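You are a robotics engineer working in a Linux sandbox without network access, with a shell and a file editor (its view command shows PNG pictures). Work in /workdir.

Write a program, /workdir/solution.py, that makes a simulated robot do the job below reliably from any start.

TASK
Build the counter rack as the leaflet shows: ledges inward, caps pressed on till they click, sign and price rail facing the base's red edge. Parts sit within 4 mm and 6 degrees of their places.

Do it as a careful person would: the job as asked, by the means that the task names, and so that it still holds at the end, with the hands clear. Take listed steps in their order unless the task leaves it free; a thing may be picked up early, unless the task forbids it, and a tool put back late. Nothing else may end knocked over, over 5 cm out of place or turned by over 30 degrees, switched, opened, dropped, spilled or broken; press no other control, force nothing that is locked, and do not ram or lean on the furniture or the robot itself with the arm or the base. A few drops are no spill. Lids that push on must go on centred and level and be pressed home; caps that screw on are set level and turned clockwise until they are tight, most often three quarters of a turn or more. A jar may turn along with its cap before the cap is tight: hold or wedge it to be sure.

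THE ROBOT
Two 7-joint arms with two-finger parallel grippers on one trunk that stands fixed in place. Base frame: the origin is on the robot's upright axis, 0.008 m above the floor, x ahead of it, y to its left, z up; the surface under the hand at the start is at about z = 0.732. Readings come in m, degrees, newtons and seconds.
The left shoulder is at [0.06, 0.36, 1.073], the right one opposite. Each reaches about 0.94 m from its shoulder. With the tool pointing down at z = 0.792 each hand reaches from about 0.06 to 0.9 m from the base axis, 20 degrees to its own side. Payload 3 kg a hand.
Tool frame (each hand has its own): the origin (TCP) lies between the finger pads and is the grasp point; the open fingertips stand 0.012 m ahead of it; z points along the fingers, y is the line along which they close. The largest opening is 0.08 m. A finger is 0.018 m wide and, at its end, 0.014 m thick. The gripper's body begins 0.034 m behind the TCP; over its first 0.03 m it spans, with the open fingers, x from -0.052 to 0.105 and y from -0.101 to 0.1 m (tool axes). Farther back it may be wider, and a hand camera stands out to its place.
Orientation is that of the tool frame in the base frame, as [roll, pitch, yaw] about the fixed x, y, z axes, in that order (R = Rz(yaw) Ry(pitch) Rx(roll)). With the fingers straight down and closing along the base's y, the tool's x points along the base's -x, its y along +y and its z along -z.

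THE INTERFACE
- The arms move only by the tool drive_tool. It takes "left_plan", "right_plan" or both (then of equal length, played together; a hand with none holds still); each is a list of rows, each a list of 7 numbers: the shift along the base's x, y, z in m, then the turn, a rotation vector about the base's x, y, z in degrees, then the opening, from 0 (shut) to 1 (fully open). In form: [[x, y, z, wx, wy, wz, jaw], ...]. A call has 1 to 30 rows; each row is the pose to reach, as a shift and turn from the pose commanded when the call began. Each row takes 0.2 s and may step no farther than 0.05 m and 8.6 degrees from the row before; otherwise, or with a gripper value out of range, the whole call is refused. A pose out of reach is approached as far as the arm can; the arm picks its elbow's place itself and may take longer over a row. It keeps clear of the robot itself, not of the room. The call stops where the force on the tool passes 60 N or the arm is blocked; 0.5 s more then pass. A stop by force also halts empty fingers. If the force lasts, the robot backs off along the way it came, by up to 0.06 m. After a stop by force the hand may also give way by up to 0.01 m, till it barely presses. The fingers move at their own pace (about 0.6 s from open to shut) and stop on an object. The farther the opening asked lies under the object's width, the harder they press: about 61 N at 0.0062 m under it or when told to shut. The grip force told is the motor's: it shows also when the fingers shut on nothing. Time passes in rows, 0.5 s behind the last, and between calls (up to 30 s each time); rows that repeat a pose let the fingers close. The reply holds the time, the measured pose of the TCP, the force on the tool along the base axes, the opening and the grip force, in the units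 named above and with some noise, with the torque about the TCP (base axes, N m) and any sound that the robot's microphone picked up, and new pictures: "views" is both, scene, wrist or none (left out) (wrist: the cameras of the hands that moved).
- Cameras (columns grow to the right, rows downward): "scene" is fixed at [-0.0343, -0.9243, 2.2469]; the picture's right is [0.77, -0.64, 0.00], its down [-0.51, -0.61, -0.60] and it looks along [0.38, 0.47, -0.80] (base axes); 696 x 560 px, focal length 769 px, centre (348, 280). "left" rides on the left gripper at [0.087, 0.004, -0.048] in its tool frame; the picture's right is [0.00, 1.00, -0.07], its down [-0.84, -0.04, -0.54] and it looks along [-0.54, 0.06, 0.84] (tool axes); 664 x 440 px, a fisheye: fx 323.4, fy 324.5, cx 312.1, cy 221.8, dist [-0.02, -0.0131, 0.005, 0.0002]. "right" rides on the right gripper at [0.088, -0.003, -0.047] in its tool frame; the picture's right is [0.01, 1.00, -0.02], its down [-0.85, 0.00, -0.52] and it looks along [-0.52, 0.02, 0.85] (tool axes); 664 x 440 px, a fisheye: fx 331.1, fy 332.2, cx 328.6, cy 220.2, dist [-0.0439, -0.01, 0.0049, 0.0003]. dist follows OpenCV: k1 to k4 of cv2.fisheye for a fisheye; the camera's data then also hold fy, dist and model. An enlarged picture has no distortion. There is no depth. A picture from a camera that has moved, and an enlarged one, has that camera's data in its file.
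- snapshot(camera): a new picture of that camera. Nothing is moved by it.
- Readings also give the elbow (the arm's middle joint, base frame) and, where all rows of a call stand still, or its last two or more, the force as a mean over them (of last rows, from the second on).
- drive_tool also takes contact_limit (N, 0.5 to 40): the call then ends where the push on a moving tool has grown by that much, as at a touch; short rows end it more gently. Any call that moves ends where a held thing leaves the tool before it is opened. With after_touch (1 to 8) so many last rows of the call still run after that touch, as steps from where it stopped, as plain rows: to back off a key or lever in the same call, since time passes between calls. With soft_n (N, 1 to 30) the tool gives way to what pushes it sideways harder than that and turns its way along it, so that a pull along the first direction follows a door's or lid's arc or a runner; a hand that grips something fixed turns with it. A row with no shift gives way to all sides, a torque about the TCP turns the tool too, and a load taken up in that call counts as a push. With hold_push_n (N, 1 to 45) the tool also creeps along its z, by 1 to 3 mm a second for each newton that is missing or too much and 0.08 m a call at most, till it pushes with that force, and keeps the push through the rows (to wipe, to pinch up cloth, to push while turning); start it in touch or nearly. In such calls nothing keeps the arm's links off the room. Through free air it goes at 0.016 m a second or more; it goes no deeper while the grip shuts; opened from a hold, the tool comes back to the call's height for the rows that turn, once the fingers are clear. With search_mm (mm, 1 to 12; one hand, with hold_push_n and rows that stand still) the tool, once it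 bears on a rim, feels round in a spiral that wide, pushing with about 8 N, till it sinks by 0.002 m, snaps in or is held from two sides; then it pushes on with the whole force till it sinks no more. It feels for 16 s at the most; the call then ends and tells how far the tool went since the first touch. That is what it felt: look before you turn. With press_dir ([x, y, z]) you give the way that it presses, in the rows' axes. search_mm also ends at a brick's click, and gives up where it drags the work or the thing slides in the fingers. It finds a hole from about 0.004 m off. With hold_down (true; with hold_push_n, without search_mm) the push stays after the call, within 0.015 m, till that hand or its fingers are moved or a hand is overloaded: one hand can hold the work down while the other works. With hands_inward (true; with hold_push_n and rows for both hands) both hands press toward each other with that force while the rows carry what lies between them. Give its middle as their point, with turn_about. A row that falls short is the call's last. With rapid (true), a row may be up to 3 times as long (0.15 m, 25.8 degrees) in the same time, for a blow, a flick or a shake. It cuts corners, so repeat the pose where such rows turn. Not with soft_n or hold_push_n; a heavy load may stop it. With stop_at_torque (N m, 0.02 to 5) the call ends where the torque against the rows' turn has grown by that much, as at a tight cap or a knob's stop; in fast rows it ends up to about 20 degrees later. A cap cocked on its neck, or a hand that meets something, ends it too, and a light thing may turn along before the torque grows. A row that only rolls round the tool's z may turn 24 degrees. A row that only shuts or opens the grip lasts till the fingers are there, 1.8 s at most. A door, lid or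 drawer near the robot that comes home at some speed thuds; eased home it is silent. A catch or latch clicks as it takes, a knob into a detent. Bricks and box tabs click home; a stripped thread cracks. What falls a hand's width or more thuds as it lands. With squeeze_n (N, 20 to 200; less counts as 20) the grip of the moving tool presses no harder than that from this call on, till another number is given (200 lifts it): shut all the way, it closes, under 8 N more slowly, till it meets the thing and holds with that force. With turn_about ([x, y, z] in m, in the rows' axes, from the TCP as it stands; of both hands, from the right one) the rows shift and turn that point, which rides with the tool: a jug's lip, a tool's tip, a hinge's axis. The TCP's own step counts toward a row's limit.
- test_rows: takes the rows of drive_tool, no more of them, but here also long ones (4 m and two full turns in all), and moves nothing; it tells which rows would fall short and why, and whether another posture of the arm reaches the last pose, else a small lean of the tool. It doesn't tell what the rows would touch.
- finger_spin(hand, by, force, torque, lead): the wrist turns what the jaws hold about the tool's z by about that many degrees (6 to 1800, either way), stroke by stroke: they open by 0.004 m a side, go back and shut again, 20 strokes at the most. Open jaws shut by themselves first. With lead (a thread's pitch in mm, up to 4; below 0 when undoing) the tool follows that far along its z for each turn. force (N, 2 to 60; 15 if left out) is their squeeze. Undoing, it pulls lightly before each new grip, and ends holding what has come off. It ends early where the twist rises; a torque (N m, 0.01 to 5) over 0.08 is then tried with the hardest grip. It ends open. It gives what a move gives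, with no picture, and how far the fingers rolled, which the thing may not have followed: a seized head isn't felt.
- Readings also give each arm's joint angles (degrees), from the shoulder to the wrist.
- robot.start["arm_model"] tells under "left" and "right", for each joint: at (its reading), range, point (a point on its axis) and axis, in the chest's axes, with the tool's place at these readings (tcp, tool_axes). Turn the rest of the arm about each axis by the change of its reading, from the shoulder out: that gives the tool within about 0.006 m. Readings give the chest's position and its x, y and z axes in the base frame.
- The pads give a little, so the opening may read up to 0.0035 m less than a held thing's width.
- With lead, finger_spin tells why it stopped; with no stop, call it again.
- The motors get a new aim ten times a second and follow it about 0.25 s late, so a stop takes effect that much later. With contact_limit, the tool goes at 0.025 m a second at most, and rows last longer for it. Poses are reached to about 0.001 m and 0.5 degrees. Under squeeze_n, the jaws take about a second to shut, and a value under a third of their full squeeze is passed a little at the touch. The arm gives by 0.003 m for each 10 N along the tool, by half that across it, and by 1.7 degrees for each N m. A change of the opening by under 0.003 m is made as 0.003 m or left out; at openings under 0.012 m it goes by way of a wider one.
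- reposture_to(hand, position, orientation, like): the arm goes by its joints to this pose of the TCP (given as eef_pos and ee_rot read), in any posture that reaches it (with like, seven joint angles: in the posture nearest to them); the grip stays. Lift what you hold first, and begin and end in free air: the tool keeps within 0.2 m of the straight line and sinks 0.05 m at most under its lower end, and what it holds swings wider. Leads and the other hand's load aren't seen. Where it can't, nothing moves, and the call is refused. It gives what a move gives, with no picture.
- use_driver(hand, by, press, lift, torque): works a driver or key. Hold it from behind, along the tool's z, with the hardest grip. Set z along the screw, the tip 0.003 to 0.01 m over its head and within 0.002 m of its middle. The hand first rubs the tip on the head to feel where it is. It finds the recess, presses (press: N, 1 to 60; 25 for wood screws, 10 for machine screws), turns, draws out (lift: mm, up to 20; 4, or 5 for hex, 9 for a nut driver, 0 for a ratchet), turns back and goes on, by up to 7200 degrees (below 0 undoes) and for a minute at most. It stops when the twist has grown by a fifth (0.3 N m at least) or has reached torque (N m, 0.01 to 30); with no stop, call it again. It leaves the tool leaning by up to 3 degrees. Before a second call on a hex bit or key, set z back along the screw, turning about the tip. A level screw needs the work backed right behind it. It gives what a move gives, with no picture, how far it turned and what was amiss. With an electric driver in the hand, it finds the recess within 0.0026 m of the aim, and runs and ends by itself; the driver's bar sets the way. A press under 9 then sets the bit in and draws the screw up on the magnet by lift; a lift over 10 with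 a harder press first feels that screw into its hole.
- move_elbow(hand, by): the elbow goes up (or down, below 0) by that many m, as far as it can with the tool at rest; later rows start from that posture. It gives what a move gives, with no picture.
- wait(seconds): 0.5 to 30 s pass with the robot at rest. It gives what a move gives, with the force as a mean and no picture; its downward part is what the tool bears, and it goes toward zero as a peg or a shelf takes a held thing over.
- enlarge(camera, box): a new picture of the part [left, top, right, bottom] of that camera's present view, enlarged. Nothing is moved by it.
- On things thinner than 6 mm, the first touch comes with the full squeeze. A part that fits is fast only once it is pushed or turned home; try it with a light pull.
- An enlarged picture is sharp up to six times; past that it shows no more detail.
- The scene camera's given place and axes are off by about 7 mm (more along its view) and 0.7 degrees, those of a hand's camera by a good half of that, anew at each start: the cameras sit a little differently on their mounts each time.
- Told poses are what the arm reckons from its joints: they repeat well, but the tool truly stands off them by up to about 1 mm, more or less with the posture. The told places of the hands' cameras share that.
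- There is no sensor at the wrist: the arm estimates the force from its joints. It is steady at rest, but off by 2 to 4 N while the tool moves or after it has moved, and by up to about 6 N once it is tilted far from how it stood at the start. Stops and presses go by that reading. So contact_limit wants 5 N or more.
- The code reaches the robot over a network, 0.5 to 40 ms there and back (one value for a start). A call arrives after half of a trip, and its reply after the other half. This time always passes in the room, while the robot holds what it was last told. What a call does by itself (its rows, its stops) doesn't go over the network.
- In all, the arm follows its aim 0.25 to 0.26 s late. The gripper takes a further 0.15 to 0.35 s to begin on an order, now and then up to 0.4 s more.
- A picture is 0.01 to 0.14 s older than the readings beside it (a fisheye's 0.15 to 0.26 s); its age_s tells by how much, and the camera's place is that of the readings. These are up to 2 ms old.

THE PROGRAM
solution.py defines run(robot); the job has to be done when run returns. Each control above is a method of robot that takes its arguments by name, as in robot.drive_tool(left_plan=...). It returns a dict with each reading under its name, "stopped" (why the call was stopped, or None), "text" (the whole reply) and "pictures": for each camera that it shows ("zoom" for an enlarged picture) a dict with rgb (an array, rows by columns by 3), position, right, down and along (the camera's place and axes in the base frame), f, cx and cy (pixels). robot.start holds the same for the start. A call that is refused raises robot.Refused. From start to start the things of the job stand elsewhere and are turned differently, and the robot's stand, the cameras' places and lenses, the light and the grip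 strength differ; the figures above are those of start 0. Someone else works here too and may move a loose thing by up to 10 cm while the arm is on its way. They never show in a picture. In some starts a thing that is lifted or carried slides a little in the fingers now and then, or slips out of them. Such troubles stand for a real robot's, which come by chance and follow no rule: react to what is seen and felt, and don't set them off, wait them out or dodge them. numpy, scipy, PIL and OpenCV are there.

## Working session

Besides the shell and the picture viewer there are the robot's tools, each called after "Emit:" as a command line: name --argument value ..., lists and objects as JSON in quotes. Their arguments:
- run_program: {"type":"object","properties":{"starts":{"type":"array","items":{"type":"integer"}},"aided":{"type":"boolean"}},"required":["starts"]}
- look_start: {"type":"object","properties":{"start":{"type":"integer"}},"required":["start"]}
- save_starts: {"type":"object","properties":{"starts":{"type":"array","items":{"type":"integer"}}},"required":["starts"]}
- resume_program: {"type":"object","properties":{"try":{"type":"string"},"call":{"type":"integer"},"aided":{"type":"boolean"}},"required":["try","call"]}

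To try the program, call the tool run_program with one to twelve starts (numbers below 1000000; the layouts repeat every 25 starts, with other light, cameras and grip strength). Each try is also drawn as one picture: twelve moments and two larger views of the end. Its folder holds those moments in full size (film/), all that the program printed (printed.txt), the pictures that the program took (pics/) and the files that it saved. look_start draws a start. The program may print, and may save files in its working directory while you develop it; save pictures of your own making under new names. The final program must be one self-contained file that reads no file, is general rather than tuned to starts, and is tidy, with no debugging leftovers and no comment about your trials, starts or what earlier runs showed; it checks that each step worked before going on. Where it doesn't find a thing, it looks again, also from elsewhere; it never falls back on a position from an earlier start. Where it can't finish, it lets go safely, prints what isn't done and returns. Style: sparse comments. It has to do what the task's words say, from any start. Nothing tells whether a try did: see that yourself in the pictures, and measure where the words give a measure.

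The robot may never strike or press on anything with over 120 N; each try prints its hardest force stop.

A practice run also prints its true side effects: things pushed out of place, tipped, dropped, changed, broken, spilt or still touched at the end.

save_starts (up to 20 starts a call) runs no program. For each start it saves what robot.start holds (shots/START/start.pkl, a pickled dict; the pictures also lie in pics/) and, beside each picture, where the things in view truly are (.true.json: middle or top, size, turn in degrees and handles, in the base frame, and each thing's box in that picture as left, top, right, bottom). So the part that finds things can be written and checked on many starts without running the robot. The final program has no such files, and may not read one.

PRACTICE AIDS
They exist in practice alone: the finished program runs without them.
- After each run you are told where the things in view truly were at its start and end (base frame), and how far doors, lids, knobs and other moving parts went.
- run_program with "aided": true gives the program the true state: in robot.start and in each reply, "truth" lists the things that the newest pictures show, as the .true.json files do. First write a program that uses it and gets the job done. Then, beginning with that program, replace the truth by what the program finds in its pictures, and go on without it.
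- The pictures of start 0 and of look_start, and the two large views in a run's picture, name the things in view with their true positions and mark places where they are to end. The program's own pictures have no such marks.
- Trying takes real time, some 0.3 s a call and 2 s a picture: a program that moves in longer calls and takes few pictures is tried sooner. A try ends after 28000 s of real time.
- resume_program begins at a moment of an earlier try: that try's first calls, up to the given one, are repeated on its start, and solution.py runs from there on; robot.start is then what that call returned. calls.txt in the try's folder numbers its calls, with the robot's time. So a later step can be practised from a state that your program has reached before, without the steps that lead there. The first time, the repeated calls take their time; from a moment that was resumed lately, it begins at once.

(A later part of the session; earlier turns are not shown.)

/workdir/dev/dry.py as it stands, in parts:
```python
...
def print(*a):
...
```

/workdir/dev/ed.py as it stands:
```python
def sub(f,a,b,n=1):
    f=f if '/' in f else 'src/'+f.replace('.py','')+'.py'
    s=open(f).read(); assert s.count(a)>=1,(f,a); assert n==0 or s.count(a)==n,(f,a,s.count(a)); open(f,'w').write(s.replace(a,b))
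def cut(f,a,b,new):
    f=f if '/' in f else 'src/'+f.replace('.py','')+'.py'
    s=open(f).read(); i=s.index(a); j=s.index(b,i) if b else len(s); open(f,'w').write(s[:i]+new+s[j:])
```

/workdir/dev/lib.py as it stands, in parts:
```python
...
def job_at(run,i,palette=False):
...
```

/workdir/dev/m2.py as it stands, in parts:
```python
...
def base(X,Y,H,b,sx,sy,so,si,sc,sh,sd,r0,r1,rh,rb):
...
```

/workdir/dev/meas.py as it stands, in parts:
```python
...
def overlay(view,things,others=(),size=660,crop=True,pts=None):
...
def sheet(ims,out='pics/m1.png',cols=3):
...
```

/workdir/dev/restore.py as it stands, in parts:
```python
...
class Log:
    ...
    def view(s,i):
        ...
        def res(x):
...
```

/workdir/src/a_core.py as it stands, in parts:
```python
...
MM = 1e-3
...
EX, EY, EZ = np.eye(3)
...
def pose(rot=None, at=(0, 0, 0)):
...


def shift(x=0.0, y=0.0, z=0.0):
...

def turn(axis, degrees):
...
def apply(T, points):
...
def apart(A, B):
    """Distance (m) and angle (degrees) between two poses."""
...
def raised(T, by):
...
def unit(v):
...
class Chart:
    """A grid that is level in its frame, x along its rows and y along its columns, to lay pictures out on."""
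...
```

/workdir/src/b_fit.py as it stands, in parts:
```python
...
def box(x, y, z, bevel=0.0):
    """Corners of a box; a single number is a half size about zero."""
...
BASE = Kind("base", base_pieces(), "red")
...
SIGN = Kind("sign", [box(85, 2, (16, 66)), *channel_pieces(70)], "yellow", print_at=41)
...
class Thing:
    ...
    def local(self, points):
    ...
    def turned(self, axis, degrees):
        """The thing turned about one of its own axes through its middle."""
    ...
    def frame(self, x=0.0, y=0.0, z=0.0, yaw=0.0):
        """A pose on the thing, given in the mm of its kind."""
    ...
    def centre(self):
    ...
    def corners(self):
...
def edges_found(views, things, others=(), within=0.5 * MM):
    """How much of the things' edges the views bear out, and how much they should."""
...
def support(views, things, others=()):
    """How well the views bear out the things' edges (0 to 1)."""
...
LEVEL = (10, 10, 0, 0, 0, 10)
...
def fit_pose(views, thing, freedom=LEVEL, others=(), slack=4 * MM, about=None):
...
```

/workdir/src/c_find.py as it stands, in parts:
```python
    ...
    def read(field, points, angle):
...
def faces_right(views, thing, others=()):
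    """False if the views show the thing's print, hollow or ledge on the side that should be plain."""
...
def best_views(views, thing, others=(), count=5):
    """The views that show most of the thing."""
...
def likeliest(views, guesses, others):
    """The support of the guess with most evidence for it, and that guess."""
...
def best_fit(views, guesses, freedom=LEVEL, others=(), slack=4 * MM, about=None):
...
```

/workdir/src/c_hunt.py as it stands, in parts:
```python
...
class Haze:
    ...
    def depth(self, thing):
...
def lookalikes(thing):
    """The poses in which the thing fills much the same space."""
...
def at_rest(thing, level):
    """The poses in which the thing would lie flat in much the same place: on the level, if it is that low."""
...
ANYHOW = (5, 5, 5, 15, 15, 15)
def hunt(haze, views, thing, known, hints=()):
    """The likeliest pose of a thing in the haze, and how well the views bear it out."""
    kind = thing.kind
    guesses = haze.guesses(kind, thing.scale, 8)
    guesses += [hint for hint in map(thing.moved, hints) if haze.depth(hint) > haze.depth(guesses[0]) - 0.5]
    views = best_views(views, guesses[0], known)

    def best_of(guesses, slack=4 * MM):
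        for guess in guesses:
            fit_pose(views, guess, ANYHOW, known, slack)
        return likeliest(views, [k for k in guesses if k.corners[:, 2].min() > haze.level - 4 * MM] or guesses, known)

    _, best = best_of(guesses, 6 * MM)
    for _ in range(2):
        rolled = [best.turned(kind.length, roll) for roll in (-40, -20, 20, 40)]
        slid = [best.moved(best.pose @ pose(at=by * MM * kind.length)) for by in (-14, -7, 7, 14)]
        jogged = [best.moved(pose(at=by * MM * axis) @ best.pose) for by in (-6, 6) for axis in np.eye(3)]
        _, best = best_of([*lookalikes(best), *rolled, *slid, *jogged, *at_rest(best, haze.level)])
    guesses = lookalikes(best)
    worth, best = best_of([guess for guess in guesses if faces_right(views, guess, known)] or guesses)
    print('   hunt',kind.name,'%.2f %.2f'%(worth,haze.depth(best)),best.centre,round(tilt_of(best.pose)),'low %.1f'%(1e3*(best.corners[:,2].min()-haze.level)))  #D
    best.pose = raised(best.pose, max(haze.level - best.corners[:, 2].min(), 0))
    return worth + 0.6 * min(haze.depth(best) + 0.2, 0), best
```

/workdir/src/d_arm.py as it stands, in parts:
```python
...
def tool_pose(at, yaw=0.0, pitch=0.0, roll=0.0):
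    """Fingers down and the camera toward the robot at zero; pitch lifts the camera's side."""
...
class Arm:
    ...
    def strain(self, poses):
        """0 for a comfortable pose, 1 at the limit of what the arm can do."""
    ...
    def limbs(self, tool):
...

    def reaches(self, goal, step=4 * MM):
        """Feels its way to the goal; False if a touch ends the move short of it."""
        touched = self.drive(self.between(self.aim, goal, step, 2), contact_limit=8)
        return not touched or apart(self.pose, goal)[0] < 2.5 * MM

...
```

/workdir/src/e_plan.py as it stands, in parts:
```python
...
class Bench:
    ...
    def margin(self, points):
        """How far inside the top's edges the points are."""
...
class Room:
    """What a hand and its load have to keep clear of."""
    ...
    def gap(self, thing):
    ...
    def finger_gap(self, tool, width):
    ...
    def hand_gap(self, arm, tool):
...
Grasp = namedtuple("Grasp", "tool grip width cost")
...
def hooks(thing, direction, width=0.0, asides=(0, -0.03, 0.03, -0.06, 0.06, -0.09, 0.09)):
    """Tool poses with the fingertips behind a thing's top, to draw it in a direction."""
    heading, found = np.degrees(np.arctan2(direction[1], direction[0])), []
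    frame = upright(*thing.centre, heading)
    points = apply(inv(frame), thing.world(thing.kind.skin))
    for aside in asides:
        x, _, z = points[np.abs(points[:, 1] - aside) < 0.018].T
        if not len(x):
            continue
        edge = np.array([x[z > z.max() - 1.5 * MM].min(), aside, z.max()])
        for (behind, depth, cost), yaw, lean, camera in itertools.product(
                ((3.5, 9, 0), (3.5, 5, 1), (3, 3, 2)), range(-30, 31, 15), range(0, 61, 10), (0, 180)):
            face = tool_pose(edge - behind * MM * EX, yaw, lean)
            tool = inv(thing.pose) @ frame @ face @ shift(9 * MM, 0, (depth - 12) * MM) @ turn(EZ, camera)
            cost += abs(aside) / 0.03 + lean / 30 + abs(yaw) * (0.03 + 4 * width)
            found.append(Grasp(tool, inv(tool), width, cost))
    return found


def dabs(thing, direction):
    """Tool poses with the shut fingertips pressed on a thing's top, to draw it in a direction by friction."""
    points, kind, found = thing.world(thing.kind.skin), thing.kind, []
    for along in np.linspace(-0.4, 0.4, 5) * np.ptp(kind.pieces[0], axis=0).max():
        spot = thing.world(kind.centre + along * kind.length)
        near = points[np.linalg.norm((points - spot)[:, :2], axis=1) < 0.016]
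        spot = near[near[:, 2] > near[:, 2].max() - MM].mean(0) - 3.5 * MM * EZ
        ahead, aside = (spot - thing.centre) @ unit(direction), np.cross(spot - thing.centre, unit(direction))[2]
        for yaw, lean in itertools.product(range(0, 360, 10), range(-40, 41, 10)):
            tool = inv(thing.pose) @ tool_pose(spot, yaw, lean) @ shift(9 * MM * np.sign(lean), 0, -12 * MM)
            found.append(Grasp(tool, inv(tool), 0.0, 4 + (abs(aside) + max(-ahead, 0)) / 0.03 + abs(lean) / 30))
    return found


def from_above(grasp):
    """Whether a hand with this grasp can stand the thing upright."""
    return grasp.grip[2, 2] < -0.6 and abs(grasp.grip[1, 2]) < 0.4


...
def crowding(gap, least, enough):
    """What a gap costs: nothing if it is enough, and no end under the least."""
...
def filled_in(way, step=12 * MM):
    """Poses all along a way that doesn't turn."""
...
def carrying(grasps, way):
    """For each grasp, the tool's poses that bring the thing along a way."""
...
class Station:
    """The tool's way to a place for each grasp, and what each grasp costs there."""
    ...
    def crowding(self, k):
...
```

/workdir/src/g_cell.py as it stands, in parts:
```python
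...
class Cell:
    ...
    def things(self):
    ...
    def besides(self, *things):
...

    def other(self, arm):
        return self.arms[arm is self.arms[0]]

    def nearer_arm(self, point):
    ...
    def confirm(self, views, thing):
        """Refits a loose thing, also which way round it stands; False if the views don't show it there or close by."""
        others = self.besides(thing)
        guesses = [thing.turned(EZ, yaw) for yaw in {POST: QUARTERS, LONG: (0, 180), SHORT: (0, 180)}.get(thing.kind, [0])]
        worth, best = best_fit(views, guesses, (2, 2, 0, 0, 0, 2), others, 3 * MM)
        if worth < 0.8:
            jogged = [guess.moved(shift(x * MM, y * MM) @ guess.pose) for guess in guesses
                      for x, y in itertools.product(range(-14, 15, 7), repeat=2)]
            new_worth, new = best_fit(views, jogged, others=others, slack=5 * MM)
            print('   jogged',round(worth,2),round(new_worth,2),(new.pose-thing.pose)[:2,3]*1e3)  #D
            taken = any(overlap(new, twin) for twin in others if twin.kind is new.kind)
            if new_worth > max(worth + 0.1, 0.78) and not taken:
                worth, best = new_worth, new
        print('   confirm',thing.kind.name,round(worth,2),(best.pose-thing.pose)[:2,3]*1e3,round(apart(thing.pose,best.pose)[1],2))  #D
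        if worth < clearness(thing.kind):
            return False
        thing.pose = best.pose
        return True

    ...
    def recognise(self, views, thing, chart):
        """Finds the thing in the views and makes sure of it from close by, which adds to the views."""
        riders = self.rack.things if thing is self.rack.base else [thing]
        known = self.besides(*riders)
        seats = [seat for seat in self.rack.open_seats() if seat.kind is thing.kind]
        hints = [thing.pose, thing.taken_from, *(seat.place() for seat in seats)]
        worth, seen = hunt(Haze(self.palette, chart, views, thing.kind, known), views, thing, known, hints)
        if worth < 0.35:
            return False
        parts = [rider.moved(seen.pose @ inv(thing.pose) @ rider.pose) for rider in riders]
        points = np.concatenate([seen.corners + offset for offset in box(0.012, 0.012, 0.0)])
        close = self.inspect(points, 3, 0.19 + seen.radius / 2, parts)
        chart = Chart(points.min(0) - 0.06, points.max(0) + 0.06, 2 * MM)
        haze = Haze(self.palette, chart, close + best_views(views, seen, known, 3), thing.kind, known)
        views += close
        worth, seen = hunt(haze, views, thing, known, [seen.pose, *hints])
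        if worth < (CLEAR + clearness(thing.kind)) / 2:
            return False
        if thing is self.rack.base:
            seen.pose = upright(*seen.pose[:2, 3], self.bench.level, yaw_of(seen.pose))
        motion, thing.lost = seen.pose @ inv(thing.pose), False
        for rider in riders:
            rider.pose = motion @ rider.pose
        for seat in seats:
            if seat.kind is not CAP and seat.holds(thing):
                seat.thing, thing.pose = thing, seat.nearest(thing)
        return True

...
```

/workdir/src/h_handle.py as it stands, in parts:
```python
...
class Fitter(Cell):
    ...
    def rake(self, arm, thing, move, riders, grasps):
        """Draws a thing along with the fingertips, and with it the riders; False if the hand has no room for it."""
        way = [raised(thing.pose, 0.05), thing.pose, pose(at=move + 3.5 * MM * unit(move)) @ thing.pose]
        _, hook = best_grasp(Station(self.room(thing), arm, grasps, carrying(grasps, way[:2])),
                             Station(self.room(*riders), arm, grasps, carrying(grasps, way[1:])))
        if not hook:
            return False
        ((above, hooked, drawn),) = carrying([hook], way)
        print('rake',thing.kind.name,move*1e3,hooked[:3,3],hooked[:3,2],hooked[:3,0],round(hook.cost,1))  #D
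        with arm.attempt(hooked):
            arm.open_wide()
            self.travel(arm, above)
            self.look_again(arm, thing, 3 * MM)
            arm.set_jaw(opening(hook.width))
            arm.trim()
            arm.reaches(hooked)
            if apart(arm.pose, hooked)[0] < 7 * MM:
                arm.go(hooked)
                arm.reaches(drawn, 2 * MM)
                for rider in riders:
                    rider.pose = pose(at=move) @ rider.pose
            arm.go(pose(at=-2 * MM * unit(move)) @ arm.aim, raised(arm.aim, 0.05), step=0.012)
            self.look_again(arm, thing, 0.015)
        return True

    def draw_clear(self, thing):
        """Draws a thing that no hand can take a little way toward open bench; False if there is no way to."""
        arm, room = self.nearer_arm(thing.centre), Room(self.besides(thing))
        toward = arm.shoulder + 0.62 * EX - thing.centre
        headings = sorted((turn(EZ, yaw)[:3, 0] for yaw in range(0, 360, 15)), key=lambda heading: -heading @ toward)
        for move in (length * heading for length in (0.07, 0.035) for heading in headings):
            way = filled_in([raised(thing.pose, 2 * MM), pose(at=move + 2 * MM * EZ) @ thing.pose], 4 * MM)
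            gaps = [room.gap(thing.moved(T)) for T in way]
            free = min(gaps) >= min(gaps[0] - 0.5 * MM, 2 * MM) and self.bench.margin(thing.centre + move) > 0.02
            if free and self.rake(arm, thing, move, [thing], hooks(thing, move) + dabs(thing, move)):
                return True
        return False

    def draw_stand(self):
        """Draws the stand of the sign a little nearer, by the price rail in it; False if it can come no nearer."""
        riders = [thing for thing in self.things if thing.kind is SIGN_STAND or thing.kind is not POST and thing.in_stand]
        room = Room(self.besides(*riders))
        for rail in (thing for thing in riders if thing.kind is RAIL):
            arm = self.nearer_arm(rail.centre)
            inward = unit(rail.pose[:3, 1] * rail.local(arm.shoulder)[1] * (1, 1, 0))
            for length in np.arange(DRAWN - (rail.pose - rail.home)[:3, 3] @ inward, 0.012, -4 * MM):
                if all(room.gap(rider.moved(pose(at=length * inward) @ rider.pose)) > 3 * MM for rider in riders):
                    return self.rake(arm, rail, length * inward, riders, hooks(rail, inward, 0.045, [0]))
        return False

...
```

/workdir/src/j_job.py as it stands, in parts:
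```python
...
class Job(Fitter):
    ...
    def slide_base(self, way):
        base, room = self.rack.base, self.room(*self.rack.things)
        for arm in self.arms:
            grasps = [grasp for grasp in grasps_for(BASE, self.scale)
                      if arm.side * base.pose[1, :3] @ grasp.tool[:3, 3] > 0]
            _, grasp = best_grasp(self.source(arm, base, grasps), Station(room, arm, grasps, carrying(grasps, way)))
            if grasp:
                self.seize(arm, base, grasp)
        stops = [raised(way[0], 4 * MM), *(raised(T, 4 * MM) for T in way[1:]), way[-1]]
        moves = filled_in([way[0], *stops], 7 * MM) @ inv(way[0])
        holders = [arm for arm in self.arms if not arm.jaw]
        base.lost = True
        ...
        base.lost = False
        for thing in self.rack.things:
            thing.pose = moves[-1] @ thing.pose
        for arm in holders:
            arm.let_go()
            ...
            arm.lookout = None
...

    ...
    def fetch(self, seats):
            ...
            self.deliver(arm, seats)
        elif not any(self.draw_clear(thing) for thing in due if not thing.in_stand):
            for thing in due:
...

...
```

```bash
cd /workdir && export OMP_NUM_THREADS=1 && cat > dev/t1.py <<'E'
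exec(open('dev/lib.py').read())
j,L=job_at('035_14',212)
t=next(t for t in j.things if t.kind is SIGN)
room=j.room(t)
tips=box(9,14,(12,12))*MM
ori=[(az,lean,spin) for lean in range(10,76,10) for az in range(0,360,15) for spin in range(0,360,15)]
R=np.array([tool_pose((0,0,0),az,lean)@turn(EZ,spin) for az,lean,spin in ori])
low=np.array([ (lambda P:P[P[:,2]<P[:,2].min()+1e-4].mean(0))(apply(T,tips)) for T in R])
R[:,:3,3]-=low
for bx in (110,140,180,220):
  for by in (120,80,40,0,-40,-80,-120):
    spot=j.rack.base.frame(bx,by,10)[:3,3];res=[]
    for arm in j.arms:
        P=pose(at=spot)@R;ok=np.flatnonzero(arm.strain(P)<.95);good=[]
        for k in ok:
            if room.gap(Thing(arm.body,P[k]))>1.5e-3 and (g:=room.hand_gap(arm,P[k]))>1.5e-3: good.append((round(g*1e3),ori[k]))
        res.append((len(ok),len(good),sorted(good)[-2:]))
    print(bx,by,spot[:2],res)
E
time python3 dev/t1.py
```

```text
110 120 [0.73 0.18] [(2337, 47, [(11, (45, 40, 330)), (12, (75, 50, 345))]), (426, 0, [])]
110 80 [0.73 0.14] [(2220, 9, [(3, (60, 50, 15)), (5, (45, 40, 210))]), (666, 0, [])]
110 40 [0.73 0.1 ] [(2108, 2, [(2, (345, 20, 330)), (2, (345, 20, 345))]), (890, 0, [])]
110 0 [0.74 0.06] [(1923, 0, []), (1175, 0, [])]
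110 -40 [0.74 0.02] [(1756, 0, []), (1424, 0, [])]
110 -80 [ 0.75 -0.02] [(1400, 0, []), (1673, 0, [])]
110 -120 [ 0.75 -0.06] [(953, 0, []), (1812, 10, [(8, (285, 50, 15)), (13, (285, 50, 0))])]
140 120 [0.76 0.18] [(2164, 91, [(22, (45, 30, 210)), (22, (60, 40, 345))]), (66, 0, [])]
140 80 [0.76 0.14] [(2006, 29, [(10, (45, 30, 225)), (11, (45, 30, 180))]), (345, 0, [])]
140 40 [0.76 0.1 ] [(1875, 0, []), (555, 0, [])]
140 0 [0.77 0.07] [(1716, 0, []), (770, 0, [])]
140 -40 [0.77 0.03] [(1365, 0, []), (917, 0, [])]
140 -80 [ 0.78 -0.01] [(944, 0, []), (1246, 0, [])]
140 -120 [ 0.78 -0.05] [(715, 0, []), (1447, 8, [(10, (285, 40, 0)), (12, (270, 50, 345))])]
180 120 [0.8  0.19] [(1812, 83, [(25, (60, 30, 345)), (25, (75, 40, 0))]), (0, 0, [])]
180 80 [0.8  0.15] [(1672, 20, [(7, (75, 40, 0)), (8, (90, 50, 15))]), (0, 0, [])]
180 40 [0.8  0.11] [(1414, 1, [(2, (90, 60, 0))]), (128, 0, [])]
180 0 [0.81 0.07] [(1155, 0, []), (292, 0, [])]
180 -40 [0.81 0.03] [(805, 0, []), (519, 0, [])]
180 -80 [ 0.82 -0.01] [(560, 0, []), (679, 0, [])]
180 -120 [ 0.82 -0.05] [(265, 0, []), (786, 0, [])]
220 120 [0.84 0.19] [(1307, 26, [(12, (105, 50, 345)), (13, (90, 30, 45))]), (0, 0, [])]
220 80 [0.84 0.15] [(1020, 5, [(7, (90, 40, 345)), (8, (90, 50, 345))]), (0, 0, [])]
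220 40 [0.84 0.11] [(828, 0, []), (0, 0, [])]
220 0 [0.85 0.07] [(610, 0, []), (0, 0, [])]
220 -40 [0.85 0.03] [(425, 0, []), (29, 0, [])]
220 -80 [ 0.86 -0.01] [(159, 0, []), (232, 0, [])]
220 -120 [ 0.86 -0.05] [(0, 0, []), (363, 0, [])]
real	0m36.686s
user	0m34.684s
sys	0m1.708s
```

```bash
cd /workdir && export OMP_NUM_THREADS=1 && python3 - <<'E'
exec(open('dev/ed.py').read())
cut('e_plan','def dabs(','def from_above','')
sub('e_plan','''    """Tool poses with the fingertips behind a thing's top, to draw it in a direction."""''','''    """Tool poses with the fingertips behind a thing's top, or failing that on it, to slide it in a direction."""''')
sub('e_plan','((3.5, 9, 0), (3.5, 5, 1), (3, 3, 2)), range(-30, 31, 15), range(0, 61, 10), (0, 180)):','((3.5, 9, 0), (3.5, 5, 1), (3, 3, 2), (-6, 4, 5)), range(-30, 31, 15), range(-20, 61, 10), (0, 180)):')
sub('e_plan','cost += abs(aside) / 0.03 + lean / 30 +','cost += abs(aside) / 0.03 + abs(lean) / 30 +')
sub('h_handle','hooks(thing, move) + dabs(thing, move)','hooks(thing, move)')
sub('h_handle','arm.reaches(drawn, 2 * MM)','arm.reaches(drawn, 2 * MM, 35 if thing.kind is BASE else 8)')
sub('d_arm','def reaches(self, goal, step=4 * MM):','def reaches(self, goal, step=4 * MM, force=8):')
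sub('d_arm','contact_limit=8)','contact_limit=force)')
sub('h_handle','''    def draw_clear(self, thing):
        """Draws a thing that no hand can take a little way toward open bench; False if there is no way to."""
        arm, room = self.nearer_arm(thing.centre), Room(self.besides(thing))
''','''    def can_slide(self, thing, move):
        room = Room(self.besides(*self.riders(thing)))
        way = filled_in([raised(thing.pose, 2 * MM), pose(at=move + 2 * MM * EZ) @ thing.pose], 4 * MM)
        gaps = [room.gap(thing.moved(T)) for T in way]
        return min(gaps) >= min(gaps[0] - 0.5 * MM, 2 * MM) and self.bench.margin(thing.centre + move) > 0.02

    def draw_clear(self, thing):
        """Draws a thing that no hand can take a little way toward open bench; False if there is no way to."""
        arm = self.nearer_arm(thing.centre)
''')
cut('h_handle','''        for move in (length * heading for length in (0.07, 0.035)''','    def draw_stand','''        return any(self.can_slide(thing, move) and self.rake(arm, thing, move, [thing], hooks(thing, move))
                   for move in (length * heading for length in (0.07, 0.035) for heading in headings))

    def uncover(self, thing):
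        """Pushes the rack a little aside from a thing that has fallen behind it; False if there is no way to."""
        base, nearer = self.rack.base, self.nearer_arm(thing.centre)
        behind, aside, _ = base.local(thing.centre)
        for arm in (nearer, self.other(nearer)) if behind > 0.08 and abs(aside) < 0.2 else []:
            move = 0.06 * unit(base.pose[:3, 1] * -base.local(arm.shoulder)[1])
            moved = base.centre + move - self.planned[0].centre
            if 0.04 < moved @ unit(move) < 0.2 and self.can_slide(base, move):
                if self.rake(arm, base, move, self.rack.things, hooks(base, move, 0.06, [0])):
                    return True
        return False

''')
sub('g_cell','''    def other(self, arm):''','''    def riders(self, thing):
        return self.rack.things if thing is self.rack.base else [thing]

    def relocate(self, thing, place):
        motion = place @ inv(thing.pose)
        for rider in self.riders(thing):
            rider.pose = motion @ rider.pose

    def other(self, arm):''')
sub('g_cell','''        thing.pose = best.pose
        return True''','''        self.relocate(thing, best.pose)
        return True''')
sub('g_cell','''        riders = self.rack.things if thing is self.rack.base else [thing]
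        known = self.besides(*riders)
''','''        known = self.besides(*self.riders(thing))
''')
sub('g_cell','@ rider.pose) for rider in riders]','@ rider.pose) for rider in self.riders(thing)]')
sub('g_cell','''        motion, thing.lost = seen.pose @ inv(thing.pose), False
        for rider in riders:
            rider.pose = motion @ rider.pose
''','''        self.relocate(thing, seen.pose)
        thing.lost = False
''')
sub('j_job','''        for thing in self.rack.things:
            thing.pose = moves[-1] @ thing.pose
''','''        self.relocate(base, moves[-1] @ base.pose)
''')
sub('j_job','self.draw_clear(thing) for thing in due','self.draw_clear(thing) or self.uncover(thing) for thing in due')
E
cat > dev/t1.py <<'E'
exec(open('dev/lib.py').read())
j,L=job_at('035_14',212)
t=next(t for t in j.things if t.kind is SIGN)
print(j.scale)
def stop(*a): raise SystemExit
base=j.rack.base
for arm in j.arms:
    move = 0.06 * unit(base.pose[:3, 1] * -base.local(arm.shoulder)[1]);G=hooks(base,move,.06,[0])
    room=j.room(base);S=Station(room,arm,G,carrying(G,[raised(base.pose,.05),base.pose]))
    for k in range(len(G)):
        if k//18%5==2 and k%18<4 and k<270: T=S.tools[k,1];print(arm.hand,k//90,k%18,S.effort[k],np.array([room.gap(p)*1e3 for p in [Thing(arm.body,T),*arm.limbs(T)]]+[room.finger_gap(T,.068)*1e3]),S.crowding(k))
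j.arms[0].open_wide=j.arms[1].open_wide=lambda: (print(time.time()-t0),stop())
t0=time.time()
print(j.uncover(t),time.time()-t0)
E
python3 dev/t1.py
```

```text
1.0015871213702692
left 0 0 0.14089348745610702 [  1.6  -12.32 -19.29  -2.59] inf
left 0 1 0.14089348745610702 [ 11.35 -12.32 -19.29  -2.59] inf
left 0 2 0.1423700860772501 [ -8.    -4.75 -28.98   0.03] inf
left 0 3 0.1423700860772501 [ -5.21  -4.75 -28.98   0.03] inf
left 1 0 0.12792713626030305 [  1.6   -9.06 -15.34   1.16] inf
left 1 1 0.12792713626030305 [ 14.51  -9.06 -15.34   1.16] inf
left 1 2 0.12736018096028434 [ -7.43  -4.34 -25.15   3.97] inf
left 1 3 0.12736018096028434 [ -5.21  -4.34 -25.15   3.97] inf
left 2 0 0.12186831919651171 [  2.24  -7.57 -13.56   3.04] inf
left 2 1 0.12186831919651171 [ 14.7   -7.57 -13.56   3.04] inf
left 2 2 0.11981154368868156 [ -7.3   -3.99 -23.3    5.94] inf
left 2 3 0.11981154368868156 [ -5.7   -3.99 -23.3    5.94] inf
right 0 0 0.0 [  1.78  -2.36 -19.15  -2.59] inf
right 0 1 0.0 [ 10.46  -2.36 -19.15  -2.59] inf
right 0 2 0.0 [ -7.79  -2.   -29.16   0.03] inf
right 0 3 6.790524846830472e-07 [ -7.66  -2.   -29.16   0.03] inf
right 1 0 0.0 [  1.78  -0.04 -15.19   1.16] inf
right 1 1 0.0 [ 11.66  -0.04 -15.19   1.16] inf
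right 1 2 0.0 [ -7.23  -1.84 -25.64   3.97] inf
right 1 3 3.5703254100707637e-06 [ -7.13  -1.84 -25.64   3.97] inf
right 2 0 0.0 [  2.43  -0.25 -13.37   3.04] inf
right 2 1 0.0 [ 11.58  -0.25 -13.37   3.04] inf
right 2 2 0.0 [ -7.1   -2.19 -23.93   5.94] inf
right 2 3 1.0155258402100717e-05 [ -7.62  -2.19 -23.93   5.94] inf
False 1.251882791519165
```

```bash
cd /workdir && export OMP_NUM_THREADS=1 && python3 - <<'E'
exec(open('dev/ed.py').read())
sub('e_plan','range(-20, 61, 10), (0, 180)):','range(0, 61, 10), (0, 180)):')
sub('e_plan','abs(lean) / 30 +','lean / 30 +')
sub('e_plan','''def from_above(''','''def shoves(base, side):
    """Tool poses with the spread fingertips slanting against the base's left (1) or right (-1) edge."""
    edge = np.array([0, side * (140 * base.scale + 3.5), 11 * base.scale]) * MM
    tools = {lean: tool_pose(edge, -90 * side, -lean) @ turn(EZ, 180) @ shift(z=-12 * MM) for lean in range(30, 56, 3)}
    return [Grasp(tool, inv(tool), 0.06, abs(lean - 45) / 30) for lean, tool in tools.items()]


def from_above(''')
cut('h_handle','''        for arm in (nearer, self.other(nearer)) if behind''','    def draw_stand','''        for arm in (nearer, self.other(nearer)) if behind > 0.08 and abs(aside) < 0.2 else []:
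            away = -arm.side * base.pose[:3, 1]
            if -0.02 < (base.centre - self.planned[0].centre) @ away < 0.14 and self.can_slide(base, 0.06 * away):
                if self.rake(arm, base, 0.06 * away, self.rack.things, shoves(base, arm.side)):
                    return True
        return False

''')
E
cat > dev/t1.py <<'E'
exec(open('dev/lib.py').read())
j,L=job_at('035_14',212)
t=next(t for t in j.things if t.kind is SIGN)
print(j.scale)
def stop(*a): raise SystemExit
base=j.rack.base
for arm in j.arms:
    G=shoves(base,arm.side)
    room=j.room(base);S=Station(room,arm,G,carrying(G,[raised(base.pose,.05),base.pose]))
    for k in range(len(G)):
        T=S.tools[k,1];print(arm.hand,30+3*k,T[:3,2],S.effort[k],np.array([room.gap(p)*1e3 for p in [Thing(arm.body,T),*arm.limbs(T)]]+[room.finger_gap(T,.068)*1e3]),S.crowding(k))
j.arms[0].open_wide=j.arms[1].open_wide=lambda: (print(time.time()-t0),stop())
t0=time.time()
print(j.uncover(t),time.time()-t0)
E
python3 dev/t1.py
```

```text
1.0015871213702692
left 30 [ 0.06 -0.5  -0.87] 0.007466011105688106 [11.93 12.98 10.16  6.52] inf
left 33 [ 0.06 -0.54 -0.84] 0.0004204588519459903 [10.39 19.65 19.19  6.12] inf
left 36 [ 0.07 -0.58 -0.81] 0.0 [ 8.16 25.   23.43  5.73] inf
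left 39 [ 0.07 -0.63 -0.78] 0.0 [ 5.85 25.   25.    5.35] inf
left 42 [ 0.08 -0.66 -0.74] 0.0 [ 4.36 25.   25.    5.  ] inf
left 45 [ 0.08 -0.7  -0.71] 0.0 [ 4.48 25.   25.    4.65] inf
left 48 [ 0.08 -0.74 -0.67] 0.0 [10.83 25.   25.    4.33] 1.7611417
left 51 [ 0.09 -0.77 -0.63] 0.0 [ 6.79 25.   25.    4.02] 0.10365226589374671
left 54 [ 0.09 -0.8  -0.59] 0.0 [ 2.75 25.   25.    3.74] 1.959914881218692
right 30 [-0.06  0.5  -0.87] 0.0 [ 9.77 12.43  8.45  6.52] inf
right 33 [-0.06  0.54 -0.84] 0.0 [ 8.01 19.13 16.92  6.12] inf
right 36 [-0.07  0.58 -0.81] 0.0 [ 5.53 25.   25.    5.73] inf
right 39 [-0.07  0.63 -0.78] 0.0 [ 2.67 25.   25.    5.35] inf
right 42 [-0.08  0.66 -0.74] 0.0 [ 1.03 25.   25.    5.  ] inf
right 45 [-0.08  0.7  -0.71] 0.0 [ 0.15 25.   25.    4.65] inf
right 48 [-0.08  0.74 -0.67] 0.0 [ 5.62 25.   25.    4.33] inf
right 51 [-0.09  0.77 -0.63] 0.0 [ 6.79 25.   25.    4.02] 1.1008047
right 54 [-0.09  0.8  -0.59] 0.0 [ 2.75 25.   25.    3.74] 1.959914881218692
rake base [  6.82 -59.61  -0.  ] [0.61 0.2  0.75] [ 0.09 -0.77 -0.63] [ 0.07 -0.63  0.78] 0.2
0.03255605697631836
```

```bash
cd /workdir && export OMP_NUM_THREADS=1; python3 - <<'E'
exec(open('dev/ed.py').read())
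sub('e_plan','range(30, 56, 3)','range(45, 56, 2)')
sub('e_plan','0.06, abs(lean - 45) / 30) for lean, tool in tools.items()]','0.06, 0.0) for tool in tools]')
sub('e_plan','tools = {lean: tool_pose(edge, -90 * side, -lean) @ turn(EZ, 180) @ shift(z=-12 * MM) for lean in range(45, 56, 2)}','tools = [tool_pose(edge, -90 * side, -lean) @ turn(EZ, 180) @ shift(z=-12 * MM) for lean in range(45, 56, 2)]')
sub('c_hunt','''    best.pose = raised(best.pose, max(''','''    flat = [guess.moved(guess.pose @ pose(at=by * MM * kind.length)) for guess in at_rest(best, haze.level)
            if apart(guess.pose, best.pose)[1] < 12 and guess.corners[:, 2].min() < haze.level + MM for by in (-5, 0, 5)]
    flat_worth, flat = best_fit(views, flat, others=known)
    if flat: print('   flat %.2f'%flat_worth,(flat.centre-best.centre)*1e3,round(apart(flat.pose,best.pose)[1],1))  #D
    if flat and flat_worth > worth - 0.06:
        worth, best = max(worth, flat_worth), flat
    best.pose = raised(best.pose, max(''')
E
ls dev; cat > dev/hunts.py <<'E'
# replays the searches of runs offline
exec(open('dev/lib.py').read())
for run in sys.argv[1:]:
    L=Log(run);n=0
    for i,e in enumerate(L.L):
        if 'recognise' in e['by'] and 'recognise' not in L.L[i-1]['by'] and 'search' in L.L[i-4]['by'] and 'sweep' not in L.L[i-1]['by'] and n<4:
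            n+=1
            j,_=job_at(run,i,True);thing=max(j.lost,key=lambda t:t.radius);known=j.things
            views=[L.view(k) for k in range(i-4,i)];close=[L.view(k) for k in range(i,i+3)]
            spot = np.append(thing.centre[:2], j.bench.level + 0.07)
            j.inspect=lambda *a,**k: close
            print(run,i,thing.kind.name,flush=True);print('  ->',j.recognise(views,thing,Chart(spot-.3,spot+.3,3*MM)),(thing.centre*1e3).round(1),flush=True)
E
(python3 dev/hunts.py 035_14 > /tmp/a.txt 2>&1 &  python3 dev/hunts.py 035_18 035_12 > /tmp/b.txt 2>&1; wait); cat /tmp/a.txt /tmp/b.txt
```

```text
alldry.sh
debug.py
drops.py
dry.py
e1.py
e2.py
e3.py
e4.py
e5.py
e6.py
ed.py
explib.py
leaf.py
leaf2.py
ledge.py
lib.py
m0.py
m1.py
m2.py
m3.py
meas.py
mount1.pkl
opts.py
p.sh
rest.py
restore.py
routes.py
s.sh
show.py
slips.py
stand.py
surv.py
t.py
t1.py
t2.py
t_cal.py
tilt.py
tr.py
warp.py
035_14 39 long beam
   hunt long beam 0.97 0.42 [ 0.66 -0.2   0.74] 0 low -0.4
   flat 0.98 [-0.   -0.05  0.13] 0.2
   hunt long beam 0.86 0.53 [ 0.66 -0.2   0.74] 0 low -0.4
   flat 0.87 [ 0.04 -0.06  0.21] 0.3
  -> True [ 664.8 -204.5  743.5]
035_14 152 long beam
   hunt long beam 0.98 0.44 [ 0.69 -0.37  0.74] 0 low -0.7
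   flat 0.97 [-0.03  0.04  0.37] 0.5
   hunt long beam 0.89 0.57 [ 0.69 -0.37  0.74] 0 low -0.2
   flat 0.89 [-0.01 -0.01  0.11] 0.1
  -> True [ 692.6 -373.8  743.5]
035_14 206 sign
   hunt sign 0.93 0.29 [0.81 0.04 0.74] 95 low -2.7
   flat 0.90 [0.01 0.11 0.88] 1.2
   hunt sign 0.89 0.53 [0.81 0.04 0.74] 95 low -0.5
   flat 0.87 [-0.03  0.05  0.05] 0.6
  -> True [809.6  43.2 738.2]
035_14 217 sign
   hunt sign 0.93 0.12 [0.81 0.04 0.74] 98 low -3.6
   flat 0.84 [ 0.14 -0.14  0.89] 3.6
   hunt sign 0.56 -0.02 [0.81 0.05 0.77] 20 low 4.1
  -> True [814.5  46.6 768.8]
035_18 67 post
   hunt post 0.90 0.11 [ 0.86 -0.3   0.83] 0 low 11.4
   hunt post 0.92 0.13 [ 0.86 -0.3   0.83] 0 low 11.5
  -> True [ 864.5 -301.   832.6]
035_18 79 post
   hunt post 0.80 -0.38 [ 0.73 -0.07  0.77] 90 low 13.0
   hunt post 0.81 -0.18 [ 0.73 -0.07  0.77] 90 low 11.9
  -> True [729.1 -72.6 766.2]
035_12 64 post
   hunt post 0.87 -0.10 [ 0.94 -0.43  0.84] 0 low 11.1
   hunt post 0.92 0.03 [ 0.94 -0.43  0.84] 0 low 11.2
  -> True [ 940.3 -432.4  835.7]
035_12 101 long beam
   hunt long beam 0.89 0.04 [ 0.6  -0.52  0.74] 82 low -3.3
   flat 0.90 [ 0.03 -0.12  1.87] 8.0
   hunt long beam 0.89 0.60 [ 0.6  -0.52  0.74] 91 low 0.1
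   flat 0.82 [-0.17  0.05 -0.47] 1.1
  -> True [ 601.  -517.   742.6]
035_12 211 price rail
   hunt price rail 0.89 0.33 [0.82 0.27 0.77] 7 low 17.7
   hunt price rail 0.96 0.39 [0.82 0.27 0.77] 8 low 17.1
  -> True [823.1 274.7 768.5]
035_12 230 price rail
   hunt price rail 0.81 0.43 [0.83 0.27 0.77] 142 low 16.6
   hunt price rail 0.90 0.54 [0.83 0.27 0.77] 0 low 17.4
  -> True [830.9 273.  768.3]
```

```bash
cd /workdir && export OMP_NUM_THREADS=1 && cat > dev/t1.py <<'E'
exec(open('dev/lib.py').read())
L=Log('035_14');T=L.things(212);t=next(t for t in T if t.kind is SIGN);ims=[]
for i in (206,207,208,213,214,215,216,217,218,219):
    v=L.view(i);print(i,v.hand,v.eye,v.f,support([v],[t],T),edges_found([v],[t],T))
    ims.append(overlay(v,[t],T,330,pts=np.vstack([t.corners+.02,t.corners-.02])))
sheet(ims,cols=4)
E
python3 dev/t1.py
```

```text
206 left [0.68 0.1  1.  ] [806. 806.] 0.8479200070084166 (34.43426975230402, 40.110281002559496)
207 left [0.87 0.03 0.97] [668.3 668.3] 0.7622080567211634 (18.326313846671454, 23.54371573492265)
208 left [0.78 0.31 1.01] [1315.2 1315.2] 0.7896895045678685 (32.33543294373986, 40.447021274436665)
213 left [0.69 0.16 1.1 ] [260.4 260.4] 0.866655901816671 (15.864882906739503, 17.805861499914528)
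214 left [ 0.58 -0.03  1.04] [279.8 279.8] 0.0 (0, 0)
215 left [0.78 0.28 1.04] [257. 257.] 0.8692736914882064 (15.75495982676792, 17.624280052459945)
216 left [ 0.62 -0.1   1.04] [270.6 270.6] 0.5727032486686002 (4.050441131218509, 6.572495468874723)
217 left [0.67 0.   1.  ] [804.7 804.7] 0.6706098701290325 (23.953613774624685, 35.21914885478162)
218 left [0.87 0.03 0.97] [671.3 671.3] 0.9498178619690802 (22.837150673136563, 23.54371573492265)
219 left [0.75 0.18 1.  ] [892.1 892.1] 0.8179017436203607 (33.497396190340105, 40.45528155016177)
```

View /workdir/pics/m1.png

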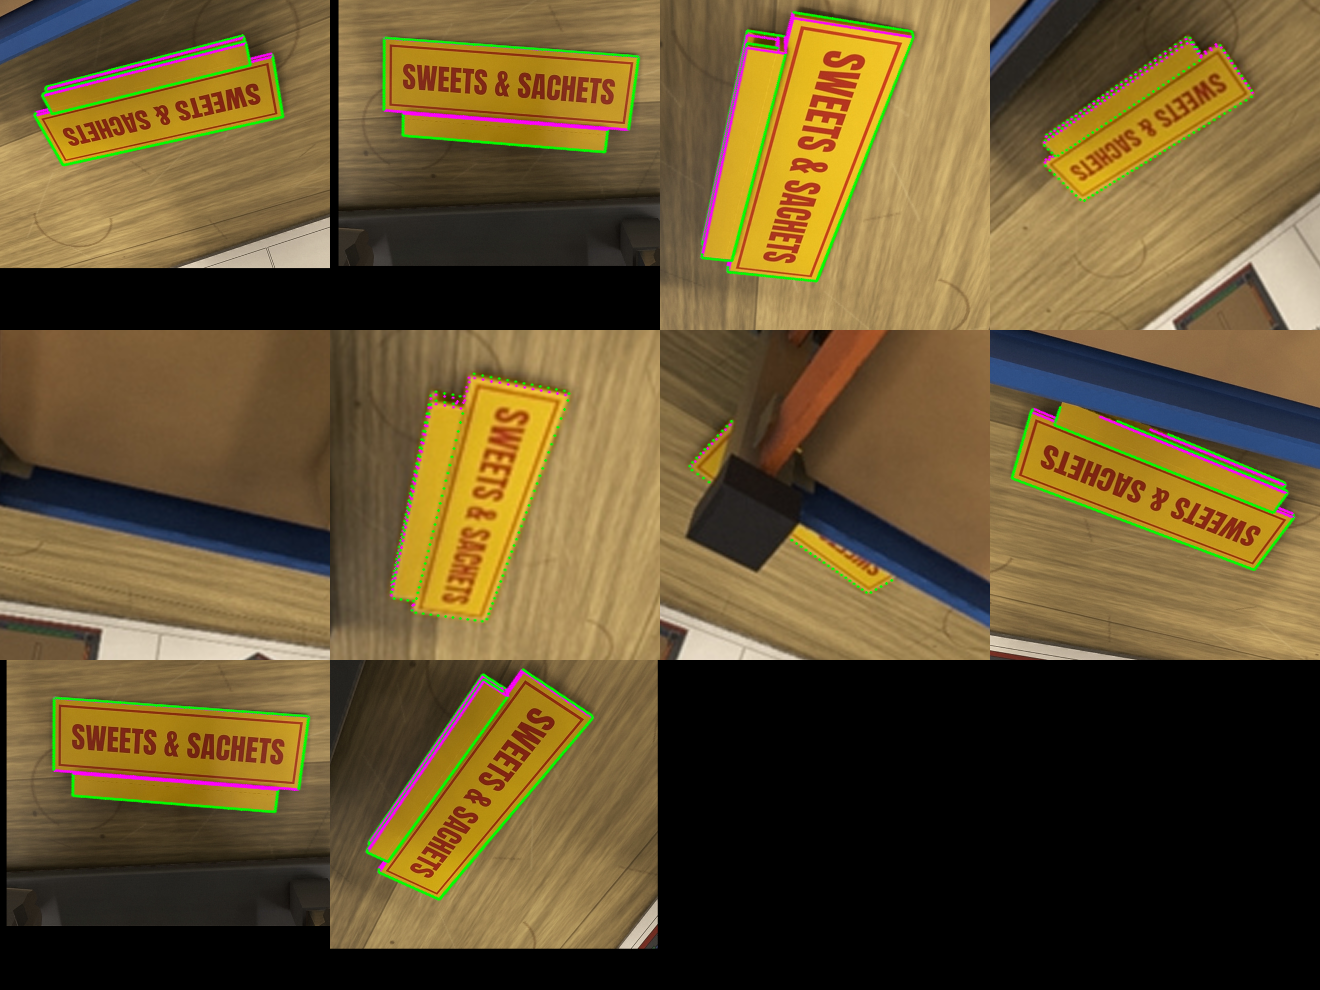

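```bash
cd /workdir && export OMP_NUM_THREADS=1 && python3 - <<'E'
exec(open('dev/ed.py').read())
cut('c_hunt','''    guesses = haze.guesses(kind, thing.scale, 8)''',"    print('   hunt'",'''    guesses = haze.guesses(kind, thing.scale, 8)
    hints = [hint for hint in map(thing.moved, hints) if haze.depth(hint) > haze.depth(guesses[0]) - 0.5]
    views = best_views(views, guesses[0], known)

    def fitted(guesses, slack=4 * MM, freedom=ANYHOW):
        for guess in guesses:
            guess = guess.moved(guess.pose)
            fit_pose(views, guess, freedom, known, slack)
            yield guess

    def best_of(*guesses):
        return likeliest(views, [k for k in guesses if k.corners[:, 2].min() > haze.level - 4 * MM] or guesses, known)

    _, best = best_of(*fitted(guesses + hints, 6 * MM), *fitted(hints, 1.5 * MM))
    for _ in range(2):
        rolled = [best.turned(kind.length, roll) for roll in (-40, -20, 20, 40)]
        slid = [best.moved(best.pose @ pose(at=by * MM * kind.length)) for by in (-14, -7, 7, 14)]
        jogged = [best.moved(pose(at=by * MM * axis) @ best.pose) for by in (-6, 6) for axis in np.eye(3)]
        flat = at_rest(best, haze.level)
        _, best = best_of(best, *fitted(lookalikes(best) + rolled + slid + jogged + flat), *fitted(flat, freedom=LEVEL))
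    guesses = [best, *fitted(lookalikes(best))]
    worth, best = best_of(*[guess for guess in guesses if faces_right(views, guess, known)] or guesses)
''')
cut('c_hunt','    flat = [guess.moved(guess.pose @ pose','    best.pose = raised(best.pose','')
E
(python3 dev/hunts.py 035_14 034_75 034_80 034_81 032_58 > /tmp/a.txt 2>&1 &  python3 dev/hunts.py 035_18 035_12 034_78 034_83 032_59 > /tmp/b.txt 2>&1; wait); cat /tmp/a.txt /tmp/b.txt | awk '/^0/{printf "\n%s",$0} /hunt/{sub(/.*(beam|post|sign|rail|cap|board)/,"");printf " |%s",$0} /->/{printf " %s",$2}' | cut -c1-170; for r in 034_start75 034_start80 034_start81 032_start58 034_start78 034_start83 032_start59; do echo; echo $r; grep hunt runs/$r/printed.txt | head -8 | awk 'NR%2==0' | cut -c1-90; done
```

```text
035_14 39 long beam | 0.98 0.42 [ 0.66 -0.2   0.74] 0 low -0.4 | 0.87 0.54 [ 0.66 -0.2   0.74] 0 low 0.0 True
035_14 152 long beam | 0.99 0.44 [ 0.69 -0.37  0.74] 0 low -0.6 | 0.89 0.58 [ 0.69 -0.37  0.74] 0 low -0.2 True
035_14 206 sign | 0.93 0.29 [0.81 0.04 0.74] 95 low -2.7 | 0.89 0.53 [0.81 0.04 0.74] 95 low -0.5 True
035_14 217 sign | 0.93 0.13 [0.81 0.04 0.74] 98 low -3.6 | 0.88 0.51 [0.81 0.04 0.74] 94 low 0.0 True
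034_75 51 post | 0.69 -0.06 [ 0.7  -0.05  0.85] 180 low 35.4 | 0.74 0.08 [ 0.7  -0.05  0.85] 180 low 35.1 True
034_75 201 price rail | 0.94 0.36 [0.67 0.16 0.74] 90 low -1.0 | 0.90 0.52 [0.67 0.16 0.74] 89 low -1.1 True
034_80 94 long beam | 0.84 0.48 [0.64 0.04 0.76] 90 low 9.4 | 0.82 0.65 [0.64 0.04 0.76] 90 low 11.8 True
034_80 127 board | 0.90 0.50 [0.64 0.49 0.75] 0 low -0.3 | 0.87 0.57 [0.64 0.49 0.75] 0 low -0.0 True
034_80 190 cap | 0.98 0.30 [ 0.74 -0.32  0.76] 2 low -0.8 | 0.96 0.50 [ 0.74 -0.32  0.76] 0 low -0.2 True
034_81 56 post | 0.85 -0.10 [0.58 0.18 0.75] 90 low -0.7 | 0.86 0.11 [0.58 0.18 0.75] 90 low 0.0 True
034_81 69 post | 0.87 0.14 [0.72 0.2  0.75] 90 low -0.1 | 0.88 0.25 [0.72 0.2  0.75] 90 low 0.1 True
034_81 131 long beam | 0.97 0.44 [ 0.63 -0.29  0.75] 1 low 0.1 | 0.91 0.57 [ 0.63 -0.29  0.75] 1 low -0.8 True
032_58 74 short beam | 0.95 0.35 [ 0.65 -0.18  0.74] 90 low -0.9 | 0.90 0.55 [ 0.65 -0.18  0.74] 90 low -0.0 True
032_58 81 short beam | 0.89 0.47 [ 0.75 -0.2   0.74] 92 low 0.4 | 0.90 0.58 [ 0.75 -0.2   0.74] 90 low -0.4 True
032_58 88 cap | 0.98 0.30 [ 0.6  -0.26  0.74] 3 low -1.2 | 0.95 0.45 [ 0.6  -0.26  0.75] 1 low -0.3 True
032_58 150 short beam | 0.93 0.22 [ 0.65 -0.18  0.74] 88 low -0.4 | 0.88 0.64 [ 0.65 -0.18  0.74] 90 low 0.0 True
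035_18 67 post | 0.91 0.11 [ 0.86 -0.3   0.83] 0 low 11.5 | 0.92 0.13 [ 0.86 -0.3   0.83] 0 low 11.5 True
035_18 79 post | 0.80 -0.38 [ 0.73 -0.07  0.77] 90 low 13.1 | 0.81 -0.18 [ 0.73 -0.07  0.77] 90 low 11.9 True
035_12 64 post | 0.87 -0.10 [ 0.94 -0.43  0.84] 0 low 11.1 | 0.93 0.03 [ 0.94 -0.43  0.84] 0 low 11.1 True
035_12 101 long beam | 0.89 0.49 [ 0.6  -0.52  0.74] 90 low 0.0 | 0.89 0.60 [ 0.6  -0.52  0.74] 91 low 0.1 True
035_12 211 price rail | 0.89 0.33 [0.82 0.27 0.77] 7 low 17.7 | 0.96 0.39 [0.82 0.27 0.77] 8 low 17.1 True
035_12 230 price rail | 0.81 0.43 [0.83 0.27 0.77] 142 low 16.6 | 0.90 0.54 [0.83 0.27 0.77] 0 low 17.4 True
034_78 132 long beam | 0.91 0.50 [ 0.62 -0.49  0.75] 1 low -0.5 | 0.91 0.61 [ 0.62 -0.49  0.75] 0 low 0.0 True
034_83 101 board | 0.87 0.48 [0.68 0.19 0.75] 4 low -0.5 | 0.88 0.70 [0.68 0.19 0.75] 3 low 0.4 True
034_83 131 short beam | 0.96 0.45 [ 0.79 -0.25  0.74] 119 low -1.6 | 0.90 0.61 [ 0.79 -0.25  0.75] 118 low -0.3 True
034_83 153 long beam | 0.91 0.48 [ 0.67 -0.24  0.74] 90 low 0.0 | 0.86 0.64 [ 0.67 -0.24  0.74] 90 low -0.3 True
034_83 182 board | 0.88 0.55 [0.68 0.36 0.74] 1 low -0.4 | 0.86 0.66 [0.68 0.36 0.74] 0 low 0.4 True
032_59 36 short beam | 0.93 0.36 [ 0.8  -0.24  0.74] 90 low 0.0 | 0.90 0.64 [ 0.8  -0.24  0.74] 90 low -0.3 True
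032_59 53 post | 0.92 0.04 [0.6  0.02 0.84] 0 low 11.6 | 0.97 0.17 [0.6  0.02 0.84] 0 low 11.9 True
032_59 84 post | 0.84 0.40 [ 0.77 -0.36  0.76] 96 low 0.1 | 0.82 0.49 [ 0.77 -0.36  0.76] 96 low 0.3 True
032_59 91 cap | 0.95 0.39 [ 0.68 -0.3   0.75] 9 low -1.3 | 0.96 0.57 [ 0.68 -0.3   0.75] 1 low -0.3 True

034_start75
[272/54]    hunt post 0.91 0.11 [ 0.7  -0.05  0.83] 0 low 11.6
[1010/204]    hunt price rail 0.90 0.51 [0.67 0.16 0.74] 89 low -1.1

034_start80
[490/97]    hunt long beam 0.82 0.65 [0.64 0.04 0.76] 90 low 11.8
[669/130]    hunt board 0.83 0.59 [0.64 0.49 0.75] 1 low -0.4
[971/193]    hunt cap 0.96 0.49 [ 0.74 -0.32  0.76] 0 low -0.2

034_start81
[337/59]    hunt post 0.85 0.11 [0.58 0.18 0.75] 90 low 0.0
[401/72]    hunt post 0.88 0.23 [0.72 0.2  0.75] 90 low 0.1
[704/134]    hunt long beam 0.90 0.57 [ 0.63 -0.29  0.75] 1 low -0.8

032_start58
[380/77]    hunt short beam 0.90 0.56 [ 0.65 -0.18  0.74] 90 low -0.0
[407/84]    hunt short beam 0.89 0.59 [ 0.75 -0.2   0.74] 90 low -0.4
[433/91]    hunt cap 0.95 0.46 [ 0.6  -0.26  0.75] 1 low -0.3
[749/153]    hunt short beam 0.87 0.64 [ 0.65 -0.18  0.74] 90 low -0.2

034_start78
[644/135]    hunt long beam 0.90 0.61 [ 0.62 -0.49  0.75] 0 low -0.3

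034_start83
[476/104]    hunt board 0.88 0.70 [0.68 0.19 0.75] 3 low 0.4
[638/134]    hunt short beam 0.89 0.62 [ 0.79 -0.25  0.75] 118 low -0.3
[747/156]    hunt long beam 0.86 0.64 [ 0.67 -0.24  0.74] 90 low -0.3
[897/185]    hunt board 0.87 0.67 [0.68 0.36 0.74] 0 low 0.4

032_start59
[179/39]    hunt short beam 0.89 0.64 [ 0.8  -0.24  0.74] 90 low -0.3
[286/56]    hunt post 0.97 0.15 [0.6  0.02 0.84] 0 low 11.9
[446/87]    hunt post 0.82 0.36 [ 0.77 -0.36  0.76] 96 low 0.3
[467/94]    hunt cap 0.96 0.52 [ 0.68 -0.3   0.75] 1 low -0.3
```

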